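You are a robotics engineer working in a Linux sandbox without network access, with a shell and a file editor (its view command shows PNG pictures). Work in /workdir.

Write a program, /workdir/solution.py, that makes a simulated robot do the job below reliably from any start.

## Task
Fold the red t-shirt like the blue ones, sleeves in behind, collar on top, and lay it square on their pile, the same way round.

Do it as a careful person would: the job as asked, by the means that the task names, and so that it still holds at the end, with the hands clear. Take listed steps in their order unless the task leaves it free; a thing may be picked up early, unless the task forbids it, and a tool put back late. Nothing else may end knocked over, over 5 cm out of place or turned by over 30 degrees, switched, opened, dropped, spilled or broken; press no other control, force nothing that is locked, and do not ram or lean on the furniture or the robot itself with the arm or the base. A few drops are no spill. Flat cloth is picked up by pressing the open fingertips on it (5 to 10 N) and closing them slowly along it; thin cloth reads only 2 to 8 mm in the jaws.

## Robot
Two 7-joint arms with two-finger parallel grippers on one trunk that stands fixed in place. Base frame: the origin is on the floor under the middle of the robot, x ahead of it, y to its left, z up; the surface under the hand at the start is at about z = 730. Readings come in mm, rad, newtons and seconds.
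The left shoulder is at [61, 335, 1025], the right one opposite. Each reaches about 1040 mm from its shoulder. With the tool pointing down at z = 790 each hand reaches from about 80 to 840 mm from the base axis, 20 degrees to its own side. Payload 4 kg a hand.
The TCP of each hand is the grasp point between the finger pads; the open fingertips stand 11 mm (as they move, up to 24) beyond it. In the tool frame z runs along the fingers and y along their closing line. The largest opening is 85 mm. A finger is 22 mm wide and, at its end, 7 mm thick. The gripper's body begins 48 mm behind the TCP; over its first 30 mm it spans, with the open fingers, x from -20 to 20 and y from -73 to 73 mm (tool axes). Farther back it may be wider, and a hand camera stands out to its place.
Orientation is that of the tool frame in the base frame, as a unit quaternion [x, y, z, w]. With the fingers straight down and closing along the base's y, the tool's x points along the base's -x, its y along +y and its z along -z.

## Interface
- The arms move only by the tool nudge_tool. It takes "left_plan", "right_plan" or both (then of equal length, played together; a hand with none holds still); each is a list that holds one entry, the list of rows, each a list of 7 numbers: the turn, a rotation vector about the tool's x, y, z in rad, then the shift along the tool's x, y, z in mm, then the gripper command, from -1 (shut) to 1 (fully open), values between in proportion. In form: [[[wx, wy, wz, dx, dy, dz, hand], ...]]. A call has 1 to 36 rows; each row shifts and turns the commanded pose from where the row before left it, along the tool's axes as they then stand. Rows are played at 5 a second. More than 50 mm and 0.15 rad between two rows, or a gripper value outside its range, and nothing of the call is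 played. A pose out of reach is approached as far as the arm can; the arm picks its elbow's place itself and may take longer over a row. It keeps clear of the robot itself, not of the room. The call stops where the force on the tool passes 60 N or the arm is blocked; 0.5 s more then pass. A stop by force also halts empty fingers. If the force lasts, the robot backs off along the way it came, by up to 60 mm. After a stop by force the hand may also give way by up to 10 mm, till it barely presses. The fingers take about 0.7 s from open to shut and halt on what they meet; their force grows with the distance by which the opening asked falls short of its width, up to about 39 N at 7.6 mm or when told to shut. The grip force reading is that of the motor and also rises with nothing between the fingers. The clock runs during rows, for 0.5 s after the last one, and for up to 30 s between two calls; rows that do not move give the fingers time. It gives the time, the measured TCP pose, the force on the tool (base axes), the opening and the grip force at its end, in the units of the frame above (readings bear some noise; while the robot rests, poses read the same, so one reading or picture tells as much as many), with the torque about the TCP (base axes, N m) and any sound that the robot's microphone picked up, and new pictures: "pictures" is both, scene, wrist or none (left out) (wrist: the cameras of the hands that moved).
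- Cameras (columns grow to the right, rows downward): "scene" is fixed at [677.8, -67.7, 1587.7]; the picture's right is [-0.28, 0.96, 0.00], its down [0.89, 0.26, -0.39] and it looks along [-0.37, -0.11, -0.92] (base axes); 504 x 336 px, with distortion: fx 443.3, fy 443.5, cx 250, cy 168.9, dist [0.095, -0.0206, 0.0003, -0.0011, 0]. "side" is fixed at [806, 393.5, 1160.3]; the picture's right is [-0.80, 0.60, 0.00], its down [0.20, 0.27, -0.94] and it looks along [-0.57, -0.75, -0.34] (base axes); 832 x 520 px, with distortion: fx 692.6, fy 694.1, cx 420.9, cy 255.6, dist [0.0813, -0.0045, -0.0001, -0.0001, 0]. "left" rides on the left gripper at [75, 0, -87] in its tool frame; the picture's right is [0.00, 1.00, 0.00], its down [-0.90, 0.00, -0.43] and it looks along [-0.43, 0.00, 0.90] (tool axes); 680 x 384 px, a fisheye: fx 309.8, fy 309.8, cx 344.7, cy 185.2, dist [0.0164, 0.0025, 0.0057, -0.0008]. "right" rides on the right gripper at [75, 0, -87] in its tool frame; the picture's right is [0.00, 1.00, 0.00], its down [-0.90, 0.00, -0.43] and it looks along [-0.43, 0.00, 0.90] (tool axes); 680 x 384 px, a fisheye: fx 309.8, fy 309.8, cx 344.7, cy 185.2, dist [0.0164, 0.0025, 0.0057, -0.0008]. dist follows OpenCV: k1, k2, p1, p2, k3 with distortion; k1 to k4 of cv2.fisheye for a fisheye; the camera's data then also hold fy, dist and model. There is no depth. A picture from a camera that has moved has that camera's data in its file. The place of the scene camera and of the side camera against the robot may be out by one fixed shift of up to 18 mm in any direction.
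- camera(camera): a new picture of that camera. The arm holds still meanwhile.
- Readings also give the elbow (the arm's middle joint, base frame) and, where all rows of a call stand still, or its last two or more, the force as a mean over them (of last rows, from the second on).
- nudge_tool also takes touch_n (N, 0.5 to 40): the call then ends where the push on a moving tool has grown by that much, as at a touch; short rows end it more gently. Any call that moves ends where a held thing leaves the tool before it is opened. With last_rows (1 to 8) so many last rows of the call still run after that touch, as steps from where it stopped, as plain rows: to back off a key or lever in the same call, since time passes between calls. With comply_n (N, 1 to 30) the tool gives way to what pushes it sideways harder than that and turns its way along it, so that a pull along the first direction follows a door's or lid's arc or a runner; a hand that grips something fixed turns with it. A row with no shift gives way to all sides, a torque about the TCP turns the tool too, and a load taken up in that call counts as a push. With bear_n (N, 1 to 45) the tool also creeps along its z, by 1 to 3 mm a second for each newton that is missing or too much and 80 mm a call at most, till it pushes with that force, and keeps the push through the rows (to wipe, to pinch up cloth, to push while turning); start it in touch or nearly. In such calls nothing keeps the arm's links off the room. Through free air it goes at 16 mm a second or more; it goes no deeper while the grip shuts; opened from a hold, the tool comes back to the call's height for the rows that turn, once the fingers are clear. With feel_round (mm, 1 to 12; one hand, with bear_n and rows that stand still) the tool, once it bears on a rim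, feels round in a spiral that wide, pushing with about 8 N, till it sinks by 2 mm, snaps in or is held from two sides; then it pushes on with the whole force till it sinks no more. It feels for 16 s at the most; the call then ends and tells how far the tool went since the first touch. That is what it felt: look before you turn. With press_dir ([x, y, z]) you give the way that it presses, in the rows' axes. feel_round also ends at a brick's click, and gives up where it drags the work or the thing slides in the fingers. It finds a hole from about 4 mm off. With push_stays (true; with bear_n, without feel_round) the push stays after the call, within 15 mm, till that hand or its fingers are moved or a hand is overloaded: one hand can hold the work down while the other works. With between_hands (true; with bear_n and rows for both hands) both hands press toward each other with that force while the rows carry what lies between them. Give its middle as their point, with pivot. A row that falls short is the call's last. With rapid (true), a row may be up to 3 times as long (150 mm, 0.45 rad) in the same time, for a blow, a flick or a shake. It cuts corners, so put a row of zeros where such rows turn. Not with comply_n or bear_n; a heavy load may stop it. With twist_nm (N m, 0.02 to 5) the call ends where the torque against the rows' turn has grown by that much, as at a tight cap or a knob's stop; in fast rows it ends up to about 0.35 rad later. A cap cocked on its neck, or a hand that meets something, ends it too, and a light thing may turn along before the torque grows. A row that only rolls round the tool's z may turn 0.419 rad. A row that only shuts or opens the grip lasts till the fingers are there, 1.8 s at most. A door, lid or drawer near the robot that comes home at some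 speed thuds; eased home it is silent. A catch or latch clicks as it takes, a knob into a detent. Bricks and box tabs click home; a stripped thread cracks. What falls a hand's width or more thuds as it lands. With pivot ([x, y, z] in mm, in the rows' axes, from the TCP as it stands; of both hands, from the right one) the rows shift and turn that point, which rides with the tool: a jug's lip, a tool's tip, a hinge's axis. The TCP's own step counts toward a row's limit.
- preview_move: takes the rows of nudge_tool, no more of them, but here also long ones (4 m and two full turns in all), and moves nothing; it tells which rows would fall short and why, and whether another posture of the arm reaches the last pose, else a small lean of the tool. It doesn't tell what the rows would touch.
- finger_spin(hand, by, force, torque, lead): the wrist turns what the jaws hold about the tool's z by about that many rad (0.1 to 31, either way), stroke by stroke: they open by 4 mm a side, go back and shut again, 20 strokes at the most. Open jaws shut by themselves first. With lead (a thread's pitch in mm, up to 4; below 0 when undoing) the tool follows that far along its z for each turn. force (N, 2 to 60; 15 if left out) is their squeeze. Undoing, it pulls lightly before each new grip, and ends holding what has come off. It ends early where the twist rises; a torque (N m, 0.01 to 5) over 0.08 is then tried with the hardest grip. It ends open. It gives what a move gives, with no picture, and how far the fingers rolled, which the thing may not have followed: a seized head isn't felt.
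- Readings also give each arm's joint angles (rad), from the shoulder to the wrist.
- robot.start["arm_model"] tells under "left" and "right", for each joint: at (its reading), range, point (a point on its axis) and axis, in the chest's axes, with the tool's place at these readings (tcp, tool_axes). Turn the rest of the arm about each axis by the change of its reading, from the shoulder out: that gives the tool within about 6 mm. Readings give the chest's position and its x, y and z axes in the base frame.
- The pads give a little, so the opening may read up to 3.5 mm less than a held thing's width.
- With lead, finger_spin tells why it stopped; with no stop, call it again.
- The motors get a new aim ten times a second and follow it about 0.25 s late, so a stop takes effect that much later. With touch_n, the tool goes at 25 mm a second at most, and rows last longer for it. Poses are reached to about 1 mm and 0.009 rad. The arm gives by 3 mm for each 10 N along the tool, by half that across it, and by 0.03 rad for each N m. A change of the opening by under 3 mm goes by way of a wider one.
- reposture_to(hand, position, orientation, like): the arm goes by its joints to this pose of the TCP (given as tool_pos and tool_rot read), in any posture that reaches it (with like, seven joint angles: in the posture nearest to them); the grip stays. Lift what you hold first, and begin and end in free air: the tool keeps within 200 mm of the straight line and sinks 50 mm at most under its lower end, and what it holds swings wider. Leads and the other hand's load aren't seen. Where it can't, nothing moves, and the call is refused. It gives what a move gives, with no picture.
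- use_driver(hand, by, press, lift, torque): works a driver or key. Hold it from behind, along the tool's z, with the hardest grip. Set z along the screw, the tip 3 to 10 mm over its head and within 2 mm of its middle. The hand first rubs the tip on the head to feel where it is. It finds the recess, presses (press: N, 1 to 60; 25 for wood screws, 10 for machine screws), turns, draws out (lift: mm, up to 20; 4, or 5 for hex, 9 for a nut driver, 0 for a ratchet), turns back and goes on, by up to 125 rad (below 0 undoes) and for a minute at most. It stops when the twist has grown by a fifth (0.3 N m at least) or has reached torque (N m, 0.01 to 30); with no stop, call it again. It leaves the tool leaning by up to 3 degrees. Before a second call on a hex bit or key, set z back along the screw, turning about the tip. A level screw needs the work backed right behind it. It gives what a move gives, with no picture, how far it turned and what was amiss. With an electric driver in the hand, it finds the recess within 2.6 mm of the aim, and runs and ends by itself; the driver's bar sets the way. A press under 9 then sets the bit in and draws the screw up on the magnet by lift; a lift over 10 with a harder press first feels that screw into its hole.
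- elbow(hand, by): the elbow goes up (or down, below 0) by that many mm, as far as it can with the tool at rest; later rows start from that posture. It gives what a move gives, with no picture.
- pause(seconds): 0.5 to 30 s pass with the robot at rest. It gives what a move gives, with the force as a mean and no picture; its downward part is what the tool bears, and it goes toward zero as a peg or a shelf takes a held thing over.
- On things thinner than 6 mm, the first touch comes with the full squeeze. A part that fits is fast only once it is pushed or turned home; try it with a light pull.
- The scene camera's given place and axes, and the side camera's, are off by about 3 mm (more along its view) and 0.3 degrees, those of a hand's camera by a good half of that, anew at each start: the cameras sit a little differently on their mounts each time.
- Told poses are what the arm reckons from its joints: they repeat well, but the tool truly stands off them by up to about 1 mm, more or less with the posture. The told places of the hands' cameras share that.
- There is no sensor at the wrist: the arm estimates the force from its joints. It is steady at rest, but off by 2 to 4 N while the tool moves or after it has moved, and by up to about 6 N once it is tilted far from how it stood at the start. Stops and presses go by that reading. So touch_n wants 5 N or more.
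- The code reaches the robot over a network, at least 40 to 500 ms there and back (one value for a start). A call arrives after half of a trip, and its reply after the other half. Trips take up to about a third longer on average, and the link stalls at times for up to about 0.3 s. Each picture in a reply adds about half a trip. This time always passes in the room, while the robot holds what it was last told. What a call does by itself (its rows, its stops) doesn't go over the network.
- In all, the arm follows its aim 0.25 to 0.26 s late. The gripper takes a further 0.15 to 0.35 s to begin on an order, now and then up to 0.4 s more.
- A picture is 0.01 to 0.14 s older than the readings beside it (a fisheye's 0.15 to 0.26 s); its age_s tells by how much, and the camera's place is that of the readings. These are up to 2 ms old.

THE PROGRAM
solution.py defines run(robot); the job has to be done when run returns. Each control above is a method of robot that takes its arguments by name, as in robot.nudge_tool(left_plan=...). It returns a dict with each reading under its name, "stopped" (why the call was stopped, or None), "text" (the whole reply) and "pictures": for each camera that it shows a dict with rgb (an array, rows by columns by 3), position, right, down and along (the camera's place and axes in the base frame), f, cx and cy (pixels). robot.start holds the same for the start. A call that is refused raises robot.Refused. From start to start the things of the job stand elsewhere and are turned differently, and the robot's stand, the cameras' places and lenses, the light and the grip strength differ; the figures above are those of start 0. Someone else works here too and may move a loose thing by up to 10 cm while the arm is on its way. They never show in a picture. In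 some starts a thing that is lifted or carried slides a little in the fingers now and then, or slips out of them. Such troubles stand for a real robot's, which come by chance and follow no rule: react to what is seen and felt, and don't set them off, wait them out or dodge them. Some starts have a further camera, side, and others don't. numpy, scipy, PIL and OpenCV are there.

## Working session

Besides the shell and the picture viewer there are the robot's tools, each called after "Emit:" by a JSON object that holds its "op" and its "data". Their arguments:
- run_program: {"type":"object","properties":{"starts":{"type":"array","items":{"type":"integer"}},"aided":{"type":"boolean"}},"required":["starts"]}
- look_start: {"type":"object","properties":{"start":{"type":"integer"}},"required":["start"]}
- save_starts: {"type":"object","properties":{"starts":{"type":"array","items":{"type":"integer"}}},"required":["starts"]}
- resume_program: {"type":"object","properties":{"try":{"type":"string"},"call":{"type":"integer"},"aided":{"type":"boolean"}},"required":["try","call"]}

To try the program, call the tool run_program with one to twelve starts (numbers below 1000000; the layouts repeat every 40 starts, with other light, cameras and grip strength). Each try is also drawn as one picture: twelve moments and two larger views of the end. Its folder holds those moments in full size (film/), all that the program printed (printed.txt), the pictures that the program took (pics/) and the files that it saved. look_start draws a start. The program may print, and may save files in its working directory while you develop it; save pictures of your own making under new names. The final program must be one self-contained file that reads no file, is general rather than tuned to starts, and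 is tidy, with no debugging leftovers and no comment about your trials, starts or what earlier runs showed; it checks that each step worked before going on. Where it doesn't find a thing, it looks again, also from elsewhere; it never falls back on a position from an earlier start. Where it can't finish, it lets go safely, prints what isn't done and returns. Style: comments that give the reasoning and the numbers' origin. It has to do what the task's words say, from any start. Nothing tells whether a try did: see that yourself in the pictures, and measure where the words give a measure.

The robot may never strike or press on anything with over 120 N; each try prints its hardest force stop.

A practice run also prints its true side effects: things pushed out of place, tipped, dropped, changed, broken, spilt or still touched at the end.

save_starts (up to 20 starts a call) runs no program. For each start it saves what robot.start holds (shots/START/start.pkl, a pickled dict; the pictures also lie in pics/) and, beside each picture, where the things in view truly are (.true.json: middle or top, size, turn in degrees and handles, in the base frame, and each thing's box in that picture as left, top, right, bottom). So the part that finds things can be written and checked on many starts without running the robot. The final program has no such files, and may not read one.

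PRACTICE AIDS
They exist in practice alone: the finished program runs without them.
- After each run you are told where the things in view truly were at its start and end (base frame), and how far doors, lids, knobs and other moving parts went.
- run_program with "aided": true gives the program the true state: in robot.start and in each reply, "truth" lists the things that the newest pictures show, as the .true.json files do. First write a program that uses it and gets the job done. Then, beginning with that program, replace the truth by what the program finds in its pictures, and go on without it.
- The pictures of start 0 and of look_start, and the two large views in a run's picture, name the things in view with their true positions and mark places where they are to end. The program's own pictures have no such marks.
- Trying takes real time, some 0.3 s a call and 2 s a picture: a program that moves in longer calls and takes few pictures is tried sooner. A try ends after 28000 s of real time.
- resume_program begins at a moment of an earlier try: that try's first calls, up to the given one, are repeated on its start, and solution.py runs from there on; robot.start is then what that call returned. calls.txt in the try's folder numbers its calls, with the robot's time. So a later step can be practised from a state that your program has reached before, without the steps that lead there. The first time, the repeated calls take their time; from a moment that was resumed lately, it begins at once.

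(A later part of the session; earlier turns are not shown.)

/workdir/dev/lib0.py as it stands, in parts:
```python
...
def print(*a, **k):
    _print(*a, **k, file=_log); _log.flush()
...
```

```bash
cd /workdir; sed -n 1,330p src/e_steps.py
```

```text
# ---------------------------------------------------------------------------------------------
# The steps
# ---------------------------------------------------------------------------------------------
# Cloth that hangs from the hands is laid flat by lowering them along a 45 degree line: it then
# neither slides nor buckles, and the face that looks the way they go comes to lie downward.
LAYING = 30.0       # mm a row while laying


def spot(hand, at, bench, way=None):
    """A pinch at a point, closing across `way` if the hand can stand upright there.

    Else it leans outward about its closing line, so that both fingertips press. By the back wall
    it must: a lean of 28 degrees draws the camera back over the fingertips.
    """
    out = outward(hand, at)
    lean = max(lean_needed(hand, at, bench.surface(at)), 28 if at.real > bench.back - 150 else 0)
    if lean > 50:
        raise Setback(f"the {hand} hand cannot get down to the cloth")
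    # The camera stands out 110 mm at most: by the side wall it is not turned.
    turn = (angle(way / out) + 90) % 180 - 90 if way and lean == 0 and at.imag > bench.right + 190 else 0
    return pose(at, bench.surface(at), angle(out) + turn, lean * out)


def ridge(hand, at, bench, way, lean=0):
    """A pinch that raises a ridge along `way`, the camera standing out that way too.

    The hand leans along the ridge by as near to `lean` as reach allows. A lean across it
    lifts one fingertip off the cloth, so that counts five times as much, and stays small.
    """
    along, across = np.meshgrid(np.arange(-24, 43, 3), np.arange(-14, 15))
    leans = (along + 1j * across) * way
    cost = np.where(in_reach(hand, at, bench.surface(at), leans), np.abs(along - lean) + 5 * np.abs(across), np.inf)
    if np.isinf(cost.min()):
        raise Setback(f"the {hand} hand cannot get down to the cloth")
    return pose(at, bench.surface(at), nearest_turn(angle(way), angle(outward(hand, at))), leans.flat[np.argmin(cost)])


def on_one_level(bench, choices, way):
    """The first of these places for a ridge along `way` where the pile's edge doesn't lift one fingertip."""
    levels = bench.pile.outside(choices[:, None] + 25j * way * np.array([1, -1]))
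    return choices[np.argmax(np.minimum(np.maximum(levels.min(axis=1), -levels.max(axis=1)), 22))]


def shortfall(hand, at, height, way, most_lean=125):
    """By how far a place must be shifted along `way` for the hand to get there with room to spare."""
    return next((shift for shift in range(0, 600, 10)
                 if lean_needed(hand, at + shift * way + 25 * outward(hand, at), height) <= most_lean), 600)


def leaning(hand, p, lean):
    """A pose with as much of this lean as the arm can manage: near its shoulder the wrist cannot draw back far."""
    leans = lean * np.linspace(1, 0, 9)
    return pose(p[AT], p[HEIGHT], p[ROLL], leans[np.argmax(in_reach(hand, p[AT], p[HEIGHT].real, leans))])


def tucked(hand, at, height):
    """A plain pose with a lean that draws the camera back over the fingertips, away from a wall."""
    return plain(hand, at, height) + pose(0, 0, 0, 28 * outward(hand, at))


def abreast(x, y, span, height):
    """Poses of both hands side by side, the left one at (x, y)."""
    return {"left": plain("left", complex(x, y), height), "right": plain("right", complex(x, y - span), height)}


def span_of(arms):
    left, right = (arms.pose(h) for h in HANDS)
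    return np.hypot(*np.abs(left - right)[[AT, HEIGHT]])


def trailing_tip(arms, bench, view):
    """The end of the cloth that trails to the left; it is looked at again if the picture may cut it off."""
    for _ in range(3):
        if not view.red.any():
            break
        cloth = view.places[view.red]
        tip = cloth[np.argmax(cloth.imag)]
        if view.seen[np.abs(view.places - tip) < 25].all():
            view.keep("tail", [tip])  #DEV
            return Tip.of(view, tip)
        view = bench.view(arms.look({"left": eye("left", tip, 470)}))
    raise Setback("the shirt's trailing end was not seen")


def open_out(arms, bench, corner):
    """Take a crumpled shirt by a corner, and work along to a hold on one side's shoulder and hem."""
    # Hung from a hem corner the shirt is 790 mm long, and its lowest point is the opposite sleeve.
    # Drawn over the bench, that point trails last, where the other hand can pinch it.
    hang = complex(bench.near + 320, bench.left - 150)
    hang -= 1j * shortfall("right", hang, 825, -1j)
    aside = complex(hang.real - 60, max(hang.imag, corner[AT].imag) + 340)
    arms.pinch({"right": corner}, others={"left": plain("left", aside, 370, OPEN)})
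    arms.move({"right": arms.pose("right", up=150)}, {"right": plain("right", hang, 815)}, settle=3)
    pictures = arms.look({"right": plain("right", hang - 600j, 340), "left": eye("left", hang - 130j, 470)})
    arms.check_hold("right")
    tail = trailing_tip(arms, bench, bench.view(pictures[1:]))
    arms.pinch({"left": spot("left", tail.within(22), bench)})

    # Held by the two, the shirt hangs doubled, and its deeper half (550 mm with the sag) ends in the
    # other sleeve. The hands keep their distance: that much the cloth between them is known to allow.
    span = span_of(arms)
    x, y = max(bench.near + 50, 330), bench.left - 70
    arms.move({"left": arms.pose("left", up=120)}, abreast(x, y, span, 610), settle=3)
    end = complex(x + 480, y - 60)
    arms.move(abreast(x + 20, y, span, 540), abreast(x + 410, y, span, 170), {"left": tucked("left", end, 25)}, step=LAYING)
    arms.check_hold(*HANDS)
    arms.release("left")
    view = bench.view(arms.look({"left": eye("left", complex(x + 250, y - span / 2), 530)}))
    match = Rim(view).match(toward(130))
    held = arms.pose("right")[AT]
    side = min((1, -1), key=lambda side: abs(match.at(HEM_CORNER, side) - held))
    shoulder = match.shoulder_hold(side)
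    note("diagonal: span", span, "score", match.score, "way", angle(match.way), "side", side, "corner off", abs(match.at(HEM_CORNER, side) - held), "shoulder", shoulder)  #DEV
    view.keep("diag", [match.at(shoulder, side)] if shoulder else [], match.at(POINTS)[match.gaps < 14])  #DEV
    # If the right hand has a hem corner, the body runs 40 degrees off the fold, and that side's sleeve lies flat.
    as_meant = abs(angle(match.way) - 130) < 22 and abs(match.at(HEM_CORNER, side) - held) < 210 and span > 490
    if as_meant and shoulder and match.score > 70 and match.shows(side, "cuff") > 0.5:
        arms.pinch({"left": spot("left", match.at(shoulder, side), bench)})
        lay_side(arms, bench, abs(shoulder - HEM_CORNER) - 32)
    else:
        arms.move({"right": tucked("right", held + 110, 35)}, step=LAYING)
        arms.release("right")
        pass_on(arms, bench, end)


def pass_on(arms, bench, tip):
    """Draw the tip that the left hand had out toward the right one, which begins anew with it.

    Having hung lowest, it is a hem corner, or else a sleeve: then a hem corner hangs lowest next time.
    """
    note("pass_on")  #DEV
    place = complex(max(bench.near + 70, 330), bench.left - 280)
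    aside = plain("right", complex(400, min(place.imag - 380, -335)), 350, OPEN)
    arms.pinch({"left": spot("left", tip, bench)}, others={"right": aside})
    arms.move({"left": arms.pose("left", up=200)}, {"left": plain("left", place + 150 * unit(tip - place), 170)},
              {"left": plain("left", place, 15), "step": LAYING})
    arms.check_hold("left")
    arms.release("left")


def lay_side(arms, bench, span):
    """Lay the shirt, held by one side, from the back toward the robot: its other side comes out flat."""
    # The collar hangs 95 mm beyond the left hand. It may pass the things on the left behind, where they stand farther off.
    y = bench.left - 65
    x = bench.back - 100
    x -= shortfall("left", complex(x, y), 650, -1)
    arms.move({h: arms.pose(h, up=130) for h in HANDS}, abreast(x, y, span - 10, 650), settle=3)
    span = arms.tighten()
    # The sleeve hangs 560 mm deep. Only the far half must be flat: over the last stretch the
    # left hand draws away from those things, and the rest sinks in folds.
    arms.move(abreast(x - 15, y, span, 565), abreast(x - 350, y, span, 240),
              abreast(x - 480, y - 90, span - 90, 30), step=LAYING)
    arms.check_hold(*HANDS)
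    arms.release(*HANDS)


class Line:
    """A line of cloth held between the hands, which turn with it so as not to twist the cloth.

    Its `way` points from the right hand to the left one.
    """

    def __init__(self, arms, stretch=0):
        self.arms = arms
        left, right = self.start = np.array([arms.pose(h) for h in HANDS])
        self.middle, self.way = (left[AT] + right[AT]) / 2, unit(left[AT] - right[AT])
        self.span = abs(left[AT] - right[AT]) + stretch

    def at(self, middle, height, way=None, lean=0j):
        way = way or self.way
        return {hand: pose(middle + end * self.span * way, height, p[ROLL] + angle(way / self.way), lean)
                for hand, end, p in zip(HANDS, (0.5, -0.5), self.start)}

    def carry(self, clear, middle, height, way, lean=0j):
        """Lift it straight to `clear`, and take it to hang still at a place, turning in small steps."""
        parts = np.linspace(0, 1, 5)[1:]
        self.arms.move(self.at(self.middle, clear),
                       *(self.at(self.middle + (middle - self.middle) * part, clear + (height - clear) * part,
                                 self.way * toward(angle(way / self.way) * part), lean * part) for part in parts), settle=3)


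def place_for_strip(bench, side, width):
    """The middle and direction with which the strip best fits the free room, aslant.

    Aslant, the hands can take it side by side afterward. Each cost is a trespass in mm, weighted.
    """
    way, x, y = np.meshgrid(toward(np.arange(30, 61, 5)), np.arange(200, 460, 10), np.arange(150, 550, 10))
    way, middle = way.ravel(), (bench.near + x + 1j * (bench.left - y)).ravel()
    outline = (np.linspace(-345, 345, 15)[:, None] + np.array([-0.5j, 0.5j]) * (width + 20)).ravel()
    cloth = middle[:, None] + way[:, None] * outline
    # The holds farthest from their shoulders: the left hand's now, and the right hand's in the cross fold.
    left_far = np.abs(middle + way * (295 + 0.5j * side * width) - SHOULDER["left"])
    right_far = np.abs(middle - way * (25 + 0.4j * width) - SHOULDER["right"])

    def over(excess):
        return np.maximum(excess, 0).reshape(len(middle), -1).max(axis=1)
    cost = (over(bench.near - 30 - cloth.real) + 3 * over(cloth.real - bench.back + 40)
            + 3 * over(cloth.imag - bench.left - 45) + 0.5 * np.maximum(10 - bench.pile.outside(cloth), 0).sum(axis=1)
            + 0.2 * over(left_far - 800) + 2 * over(left_far - 930) + 1.5 * over(right_far - 725) + 0.2 * angle(way))
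    if bench.things.size:
        cost += 2 * over(50 - cKDTree(xy(bench.things)).query(xy(cloth))[0])
    best = np.argmin(cost)
    note("strip at", middle[best] - complex(bench.near, bench.left), angle(way[best]), "cost", cost[best])  #DEV
    return middle[best], way[best]


def strip_width(bench):
    """Round folds and the later steps make the folded shirt some 25 mm wider than the strip is laid."""
    return bench.pile.width - 17


def fold_lengthwise(arms, bench, match, side, upper, lower):
    """Fold both sides, with their sleeves, in behind, in one move.

    Pinched up along one fold line, that side drops behind the front. The far side hangs lowest:
    it is laid down going backward, and the front is then laid forward over it.
    """
    width = strip_width(bench)
    upper -= 22 * match.way
    lower = on_one_level(bench, lower + match.way * np.r_[30:90:5, 25, 20], match.way)
    # The cameras stand out toward the collar, where they end on top as the hands lean; unless the wrist can't roll so far.
    camera = match.way * (1 if abs(angle(match.way / outward("left", upper))) < 145 else -1)
    note("J pinch", upper, lower, "u", ((lower - match.origin) / match.way).real, "off pile", bench.pile.outside(lower))  #DEV
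    arms.pinch({"left": ridge("left", upper, bench, camera), "right": ridge("right", lower, bench, match.way)}, width=PINCH + 9)
    line = Line(arms, stretch=20)
    middle, way = place_for_strip(bench, side, width)
    forward = 1j * side * way
    end = middle + forward * width / 2 + way * (LENGTH / 2 + ((line.middle - match.origin) / match.way).real)
    # The sleeve's tip hangs 363 mm and half the width below the hands. They turn back where the
    # far fold line has reached the bench: 25 mm beyond it and 15 mm higher, as the cloth bends in a curve.
    turning = end - forward * (width + 25)
    line.carry(250, turning + forward * 235, width + 250, way)
    line.span = arms.tighten()
    arms.move(line.at(turning, width + 15, way), line.at(end - forward * 25, 25, way),
              {**line.at(end, 8, way), "step": 14}, step=28)
    arms.check_hold(*HANDS)
    arms.release(*HANDS)


def pinch_both_edges(arms, bench, view, box, behind, inside, way, lean=0, tilt=0):
    """Pinch a folded shirt so far `behind` its collar and `inside` both its sides, raising ridges along `way`."""
    own, along = box.local(view.places[view.red]), box.length / 2 - behind
    across = own.imag[np.abs(own.real - along) < 15]
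    arms.pinch({hand: ridge(hand, box.at(complex(along, edge - side * inside)), bench, way, lean)
                + pose(0, 0, 0, -1j * side * tilt * box.way)
                for hand, edge, side in zip(HANDS, (across.max(), across.min()), (1, -1))}, width=DEEP_PINCH)
    return Line(arms)


def fold_across(arms, bench, view, strip):
    """Pinch the strip up where its cross fold belongs, draw the hem end in, and roll it under."""
    # The round fold and the laying on the pile take up about 24 mm of the length.
    line = pinch_both_edges(arms, bench, view, strip, bench.pile.length + 24, 46, -1j * strip.way)
    # At this height 130 mm of the collar end still lie on the bench, which keeps the side folds shut.
    path = [(10, 40), (215, 250), (230, 250), (-40, 230), (-220, 35), (-235, 15)]
    arms.move(*(line.at(line.middle + strip.way * along, height) for along, height in path), step=LAYING)
    arms.check_hold(*HANDS)
    arms.release(*HANDS)


def lay_on_pile(arms, bench, view, packet):
    """Carry the folded shirt by both its edges, with all their layers, and lay it on the pile, fold first."""
    pile, top = bench.pile, bench.pile_top
    # The hem end lies beneath from 140 mm behind the collar. Fingers that pinch tilted inward and
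    # carry upright arch the cloth between them, and the arch holds the collar up.
    line = pinch_both_edges(arms, bench, view, packet, 162, 21, packet.way, lean=-10, tilt=13)
    way, own = pile.way * line.way / packet.way, packet.local(line.middle)
    rear = packet.length / 2 + own.real
    # The collar end droops all the same, and would land in pleats. So it is let down beyond the pile, to be
    # drawn back over its edge in the next step. Where the left hand cannot reach, all is laid to the left.
    end = pile.at(complex(pile.length / 2 - 25, own.imag))
    short = 1j * pile.way * shortfall("left", end + way * line.span / 2, top + 25, 1j * pile.way, most_lean=66)
    line.carry(top + rear + 35, end + short - pile.way * (rear - 10), top + rear + 35, way)
    snap(arms, "hang")  #DEV
    # The hands lean ahead to keep the collar from being swept under; the right one a little
    # to the right, since its elbow would else swing toward the wall.
    ahead = {"left": pile.way, "right": toward(max(angle(outward("right", end - way * line.span / 2)) - 6, -20))}
    legs = [{h: leaning(h, p, lean * ahead[h]) for h, p in line.at(end + short - pile.way * back, top + height, way).items()}
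            for back, height, lean in ((rear - 10, rear - 10, 0), (30, 65, 22), (0, 25, 22))]
    arms.move(*legs[:-1], {**legs[-1], "step": 15}, step=LAYING)
    arms.check_hold(*HANDS)
    if short:
        arms.release("left")
        arms.move({"right": arms.pose("right") - pose(short, 0, 0)}, step=15)
        arms.check_hold("right")
    arms.release(*(h for h in HANDS if arms.holds(h)))
    snap(arms, "laid")  #DEV


def draw_square(arms, bench, view, end):
    """Draw the folded shirt to its place on the pile by the corners of its collar end (1) or its fold (-1).

    Drawn by the fold, all its loose ends trail, and are combed flat.
    """
    pile, top, way = bench.pile, bench.pile_top, end * bench.pile.way
    own = pile.local(view.places[view.red])
    across = own.imag[end * own.real > np.max(end * own.real) - 110]
    middle = (across.max() + across.min()) / 2
    # The holds are beside the collar, 100 mm from the middle line. There the shoulders' edge lies
    # 21 mm behind the collar's tips, and the fold 5 mm before the pile's end.
    inside, behind = (23, 21) if end > 0 else (20, 5)
    holds = {side: view.rim_along(pile.at(1j * (middle + side) + 40 * (end < 0)), way) - inside * way for side in (100, 0, -100)}
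    goals = {side: pile.at(1j * side) + way * (pile.length / 2 + BLUR - behind - inside) for side in holds}
    note("MEND", end, np.array([pile.local(v) for v in holds.values()]), np.array([pile.local(v) for v in goals.values()]))  #DEV

    def draw(**sides):
        arms.pinch({h: ridge(h, holds[side], bench, pile.way) if lean_needed(h, holds[side], top) < 5 else spot(h, holds[side], bench)
                    for h, side in sides.items()}, width=PINCH + 5)
        held = {h: arms.pose(h, up=22) for h in sides}
        drawn = {h: held[h] + pose(goals[side] - holds[side], 0, 0) for h, side in sides.items()}
        snap(arms, "pinched")  #DEV
        arms.move(held, drawn, {h: p - pose(0, 18, 0) for h, p in drawn.items()}, step=15)
        arms.check_hold(*sides)
        arms.release(*sides)
    if max(lean_needed("left", at, top) for at in (holds[100], goals[100])) <= 50:
        draw(left=100, right=-100)
    elif end < 0 and abs(goals[0] - holds[0]) > 40:
        draw(right=0)       # so long a draw by one corner would skew the folds
    else:
        # The right hand takes both corners in turn: first the one that pulls the cloth, rather than pushes it.
        for side in (100, -100)[::1 if middle < 0 else -1]:
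            draw(right=side)
    snap(arms, "drawn")  #DEV


def let_go(arms, bench):
    """After a setback: put down what the hands still hold, over the free room, and get clear."""
    holding = [h for h in HANDS if arms.holds(h)]
    empty = [h for h in HANDS if h not in holding]
```

```bash
cd /workdir; sed -n '331,$p' src/e_steps.py
```

```text
    try:
        # An arm may have been stopped by its elbow meeting the wall, so that goes up first.
        for hand in HANDS:
            if arms.swing(hand) > 45:
                arms.call("elbow", hand=hand, by=200)
        if empty:
            arms.move({h: arms.pose(h, up=max(0, 200 - arms.pose(h)[HEIGHT].real), gap=OPEN) for h in empty})
        # Cloth that is hardly lifted is left where it lies, which keeps the folds made so far.
        if any(arms.pose(h)[HEIGHT].real > bench.pile_top + 70 for h in holding):
            # Two hands draw a fifth nearer each other, in case the cloth between them is overstretched.
            now = np.array([arms.pose(h) for h in holding])
            places = complex(bench.near + 330, bench.left - 340) + 0.8 * (now[:, AT] - now[:, AT].mean())
            aside = {h: plain(h, complex(380, SHOULDER[h].imag + (150 if h == "left" else -50)), 400, OPEN) for h in empty}
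            arms.move({**aside, **{h: plain(h, at, max(now[:, HEIGHT].real.mean(), 150)) for h, at in zip(holding, places)}},
                      {h: plain(h, at, 90) for h, at in zip(holding, places)})
    except Setback as why:
        print(f"While putting the shirt down, {why}.")
        note("let_go:", why)  #DEV
    try:
        if holding:
            arms.release(*holding)
    except Setback as why:
        print(f"While letting go, {why}.")
        note("let_go2:", why)  #DEV
def snap(arms, tag, c="side"):  #DEV
    if not DEV_SNAP: return  #DEV
    try: r = arms.robot.camera(camera=c)  #DEV
    except arms.robot.Refused: r = arms.robot.camera(camera="scene")  #DEV
    snap.n = getattr(snap, "n", 0) + 1; arms.n += 1  #DEV
    cv2.imwrite(f"snap_{snap.n:02d}_{tag}.png", list(r["pictures"].values())[0]["rgb"][..., ::-1])  #DEV
    for t in r.get("truth") or []:  #DEV
        if "red t" in t["name"]: note("   snap", tag, np.array(t["own_corners"] + [t["neck"]], int).tolist(), t["top_z"])  #DEV
DEV_SNAP = True  #DEV
```

```bash
cd /workdir; cat src/f_run.py; cat tmp/q2.py; cat tmp/v.py; cat dev/expS.py
```

```text
# ---------------------------------------------------------------------------------------------
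# Choosing the step
# ---------------------------------------------------------------------------------------------
STEPS = 30          # looks in all: a fold takes five to ten
MENDS = 4           # times that an end is laid anew on the pile before the shirt is folded anew


def fitting_steps(bench, taken, setbacks):
    """Look, and give the steps that fit what is seen, the best first, each with its arguments; None when done."""
    view, top = bench.survey()
    if not view.shows_shirt():
        raise Setback("the red shirt was not seen")
    outline = bench.pile._replace(length=bench.pile.length + 2 * BLUR, width=bench.pile.width + 2 * BLUR)
    if top.shows_shirt() and outline.outside(view.places[view.red].mean()) < 0:
        laid = Folded(top, outline.way)
        mends = next(k for k, step in enumerate([*taken[::-1], None]) if step is not draw_square)
        top.keep("onpile", [*outline.corners()], laid.box.corners())  #DEV
        note("PACKET misfit", laid.misfit(outline) * 100, (laid.box.corners() - outline.corners()) / outline.way, "mends", mends)  #DEV
        # The aim is well within what is allowed; with each mend less of a margin will do.
        if laid.misfit(outline) < 0.7 + 0.3 * mends / MENDS:
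            yield None
        if mends < MENDS and laid.print_shows > 0.5 and abs(laid.box.width - outline.width) < 60 and laid.box.length < outline.length + 60:
            collar, fold = laid.off_ends(outline)
            yield draw_square, top, 1 if collar > fold and taken[-1:] != [lay_on_pile] else -1
    else:
        # The steps leave the collar between the pile's direction and 60 degrees to the left.
        shirt = Folded(view, toward(28))
        view.keep("box", [], shirt.box.corners()) if shirt.print_shows > 0.7 and shirt.box.width < 350 else 0  #DEV
        if shirt.box.length > LENGTH - 40 and shirt.neat(outline.width - 10):
            yield fold_across, view, shirt.box
        if -30 < shirt.box.length - outline.length < 45 and shirt.neat(outline.width - 2):
            yield lay_on_pile, view, shirt.box

    rim = Rim(view)
    match, tips = rim.match(1j), tips_of(view)
    side = max((1, -1), key=lambda side: match.shows(side, "side", "sleeve", "shoulder"))
    laid_out = match.score > 75 and 50 < angle(match.way) < 130
    print_in_place = view.print_on(view.red, near=match.at(PRINT))[1] > 0.2
    print_up = print_in_place or view.print_on(view.red)[1] > 0.45
    note("MATCH score", match.score, "way", angle(match.way), "side", side, "corner", 0, "shoulder", 0, "front", 100 * print_in_place + print_up, {e: int(100 * match.shows(side, e)) for e in ("hem", "side", "armpit", "cuff", "sleeve", "shoulder", "neck")})  #DEV
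    view.keep("see", [match.at(PRINT), tips[0].at], match.at(POINTS)[match.gaps < 14])  #DEV
    if laid_out and print_in_place and match.shows(side, "cuff", "sleeve") > 0.5:
        ends = rim.fold_line(match, side, strip_width(bench) / 2 + 13)      # the round fold takes up 13 mm
        if ends:
            yield fold_lengthwise, match, side, *ends

    # Opened out from the hem corner that is on the left when the print is up, the shirt comes to lie print up.
    starts, shirt = [], Folded(view, toward(40))
    if laid_out or (print_up and shirt.box.length > LENGTH - 80 and shirt.box.width < 360):
        corner = match.at(HEM_CORNER, 1 if print_up else -1) if laid_out else shirt.box.corners()[2]
        starts = [(tip, depth) for tip in tips if abs(tip.at - corner) < 140 and setbacks < 2 for depth in (12, 25, 40, 55)]
    # Other tips are taken in turn, lest a bad one be tried for ever.
    starts += [(tip, depth) for depth in (12, 60) for tip in tips[setbacks // 2 % 3:]]
    for tip, depth in starts:
        at = tip.within(depth)
        clear = at.real > bench.near + 20 and bench.right + 100 < at.imag < bench.left - 110 and abs(bench.pile.outside(at)) > 25
        if clear and lean_needed("right", at, 0) < 45:
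            note("   start", at, depth, "wanted" if len(starts) > 2 * len(tips) else "")  #DEV
            yield open_out, spot("right", at, bench, tip.inward)
    raise Setback("no corner of the shirt is within reach")


def run(robot):
    arms, bench, taken, setbacks = Arms(robot), None, [], 0
    DEV_T0[0] = arms.reading["time"]  #DEV
    for left in range(STEPS, 0, -1):
        try:
            bench = bench or Bench(arms)
            for choice in fitting_steps(bench, taken, setbacks):
                if choice is None:
                    print("The red shirt lies folded on the pile.")
                    note("DONE")  #DEV
                    return
                # A step that has led nowhere four times running gives way to the next best.
                step, *arguments = choice
                if step is open_out or taken[-4:].count(step) < 4:
                    break
            # To begin anew with too few steps left would only leave the shirt in a worse state.
            if left < (6 if step is open_out else 2):
                break
            if step in DEV_STOP: return  #DEV
            if arms.reading["time"] > DEV_T0[0] + DEV_T and step is open_out: return  #DEV
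            if step is open_out and taken[-1:] in ([lay_on_pile], [draw_square]) and not DEV_REDO: return  #DEV
            taken.append(step)
            note("STEP", step.__name__)  #DEV
            step(arms, bench, *arguments)
            setbacks = 0
        except Setback as why:
            setbacks += 1
            print(f"Trying again, since {why}.")
            note("SETBACK", why)  #DEV
            let_go(arms, bench)
    print("The red shirt does not lie neatly folded on the pile: it did not come right in the steps allowed.")
DEV_T0, DEV_T, DEV_REDO = [0], 240, False  #DEV
DEV_STOP = ()  #DEV
import sys
exec(open('/workdir/tmp/v.py').read())
ims=[]
for s in sys.argv[2:]:
    d=glob.glob(f'/workdir/runs/{int(sys.argv[1]):03d}_start{s}')[0]
    F=[f for f in sorted(glob.glob(d+'/top_*.png')) if any(k in f for k in('see','tail','diag'))][:9]
    q=[]
    for f in F:
        im=pad(cv2.imread(f),330,216); cv2.putText(im,s+' '+os.path.basename(f).split('_')[1],(3,210),0,0.5,(255,0,0),2); q.append(im)
    ims+=q+[np.zeros_like(q[0])]*(-len(q)%3)
show(ims,6,330)
import sys,glob,os; sys.path.insert(0,'/workdir/tmp')
from mont import *
from geo import *
exec(open('/workdir/dev/known.py').read())
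def pics(d,c='*'): return [f for f in sorted(glob.glob(f'/workdir/runs/{d}/pics/*_{c}.png')) if 'scene' not in f and 'side' not in f or c in('scene','side')]
def sid(d): return int(d.split('start')[1].split('_')[0])%40
def top(d,i=-1,c='*',res=2,z=732):
    f=pics(d,c)[i]; k=KNOWN[sid(d)][1]; b=dict(x0=k[0]-220,x1=k[0]+600,y0=k[1]-1000,y1=k[1]+120,res=res)
    im=grid(ortho(load(f),z=z,**b),**b); cv2.putText(im,d+' '+os.path.basename(f),(30,im.shape[0]-8),0,0.5,(255,255,0),1); return im
def raw(d,i=-1,c='*'):
    f=pics(d,c)[i]; im=cv2.imread(f); cv2.putText(im,d+' '+os.path.basename(f),(30,im.shape[0]-8),0,0.6,(255,255,0),1); return im
def runs(n): return sorted([os.path.basename(p) for p in glob.glob(f'/workdir/runs/{n:03d}_*')],key=sid)
def show(ims,cols,w=None): mont(ims,cols,w or ims[0].shape[1],'/workdir/tmp/a.png')
def tops(d,name,scale=1.0,g=True):
    f=sorted(glob.glob(f'/workdir/runs/{d}/top_{name}_*.png'))
    if not f: return np.zeros((380,550,3),np.uint8)
    f=f[0]; x1,y1=map(int,f[:-4].split('_')[-2:]); im=cv2.imread(f); res=2/scale
    im=cv2.resize(im,None,fx=scale,fy=scale,interpolation=cv2.INTER_CUBIC if scale>1 else cv2.INTER_AREA)
    if g: grid(im,x0=x1-im.shape[0]*res+res,x1=x1,y0=y1-im.shape[1]*res+res,y1=y1,res=res)
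    cv2.putText(im,d+' '+name,(30,im.shape[0]-8),0,0.5,(255,255,0),1); return im
def T(d,name,k=0,w=440,crop=None):
    f=sorted(glob.glob(f'/workdir/runs/{d}/top_[0-9][0-9]{name}_*.png'))
    if len(f)<=k: return np.zeros((int(w*760/1160),w,3),np.uint8)
    im=cv2.imread(f[k])
    im=cv2.resize(im,(w,int(w*760/1160)),interpolation=cv2.INTER_AREA if w<580 else cv2.INTER_CUBIC)
    cv2.putText(im,d[4:]+' '+os.path.basename(f[k]).split('_')[1],(4,im.shape[0]-5),0,0.45,(255,255,0),1); return im
def seq(d,w=440):
    n=len(glob.glob(f'/workdir/runs/{d}/top_*.png')); return [T(d,'*',k,w) for k in range(n) if 'wide' not in sorted(glob.glob(f'/workdir/runs/{d}/top_*.png'))[k]]
def snaps(d,only=None):
    ims=[]
    for f in sorted(glob.glob(f'/workdir/runs/{d}/snap_*.png')):
        if only and not any(o in f for o in only): continue
        im=cv2.imread(f); im=cv2.resize(im,(832,520)); cv2.putText(im,os.path.basename(f),(10,25),0,0.8,(255,255,0),2); ims.append(im)
    return ims
def pad(im,w=832,h=520):
    k=min(w/im.shape[1],h/im.shape[0]); im=cv2.resize(im,None,fx=k,fy=k,interpolation=cv2.INTER_CUBIC); o=np.zeros((h,w,3),np.uint8); o[:im.shape[0],:im.shape[1]]=im[:h,:w]; return o
def TT(d,name,k=0):
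    f=sorted(glob.glob(f'/workdir/runs/{d}/top_[0-9][0-9]{name}_*.png'))
    if len(f)<=k: return np.zeros((520,832,3),np.uint8)
    im=pad(cv2.imread(f[k])); cv2.putText(im,d[4:]+' '+os.path.basename(f[k]).split('_')[1],(4,im.shape[0]-8),0,0.8,(255,255,0),2); return im
def allt(d): 
    fs=[f for f in sorted(glob.glob(f'/workdir/runs/{d}/top_*.png')) if 'wide' not in f]; out=[]
    for f in fs:
        im=pad(cv2.imread(f)); cv2.putText(im,d[4:]+' '+os.path.basename(f).split('_')[1],(4,im.shape[0]-8),0,0.8,(255,255,0),2); out.append(im)
    return out
def T(arms, tag):
    try: r = arms.robot.camera(camera="side"); 
    except arms.robot.Refused: r = arms.robot.camera(camera="scene")
    T.n = getattr(T, "n", 0) + 1
    cv2.imwrite(f"snap_{T.n:02d}_{tag}.png", list(r["pictures"].values())[0]["rgb"][..., ::-1])
    tr = [t for t in r.get("truth") or [] if "red t" in t["name"]]
    if not tr:
        r = arms.robot.camera(camera="scene"); tr = [t for t in r.get("truth") or [] if "red t" in t["name"]]
    for t in tr: note("   T", tag, [int(c[2] - 730) for c in t["own_corners"] + [t["neck"]]], np.array(t["own_corners"], int)[:, :2].tolist())
def shake(arms, way, up=0, pattern=(1, 1, -1, -1), amp=75, n=3):
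    p = arms.pose("right")
    offs = list(pattern) * n + [0, 0]
    ps = [p + pose(amp * k * way, amp * k * up, 0) for k in offs]
    lean = max(lean_needed("right", q[AT], q[HEIGHT].real) for q in ps)
    if lean > abs(p[LEAN]):
        p = pose(p[AT], p[HEIGHT], p[ROLL], lean * outward("right", p[AT])); arms.move({"right": p})
        ps = [p + pose(amp * k * way, amp * k * up, 0) for k in offs]
    arms.play(["right"], [[q] for q in ps + [p] * 8], rapid=True)
def run(robot):
    arms = Arms(robot); bench = Bench(arms)
    step, corner = next(fitting_steps(bench, [], 0))
    kind = int(abs(bench.pile.middle.real) // 1) % 3
    hang = complex(bench.near + 320, bench.left - 330)
    hang -= 1j * shortfall("right", hang + 80, 825, -1j)
    aside = complex(hang.real - 60, max(hang.imag, corner[AT].imag) + 450)
    try:
        arms.pinch({"right": corner}, others={"left": plain("left", aside, 370, OPEN)})
        arms.move({"right": arms.pose("right", up=150)}, {"right": plain("right", hang, 815)}, settle=3)
        T(arms, "hang")
        for k in ([0, 1], [1, 0], [2, 0])[kind]:
            if k == 0: shake(arms, 1)
            if k == 1: shake(arms, 1j)
            if k == 2: shake(arms, 1, pattern=(1, -1, -1, 1, 1, -1), n=2) if 0 else shake(arms, 1, pattern=(1, 0, -1, -1, 0, 1), amp=140, n=2)
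            T(arms, "xyX"[k])
    except Setback as why:
        note("SETBACK", why)
```

```bash
cd /workdir; python3 tmp/q2.py 32 163 179 183 191 195; cp tmp/a.png tmp/good.png; python3 tmp/q2.py 32 160 164 168 171 190; cp tmp/a.png tmp/bad.png; python3 -c "
import cv2
for n in('good','bad'): print(cv2.imread('/workdir/tmp/'+n+'.png').shape)"
```

```text
(1512, 1980, 3)
(1728, 1980, 3)
```

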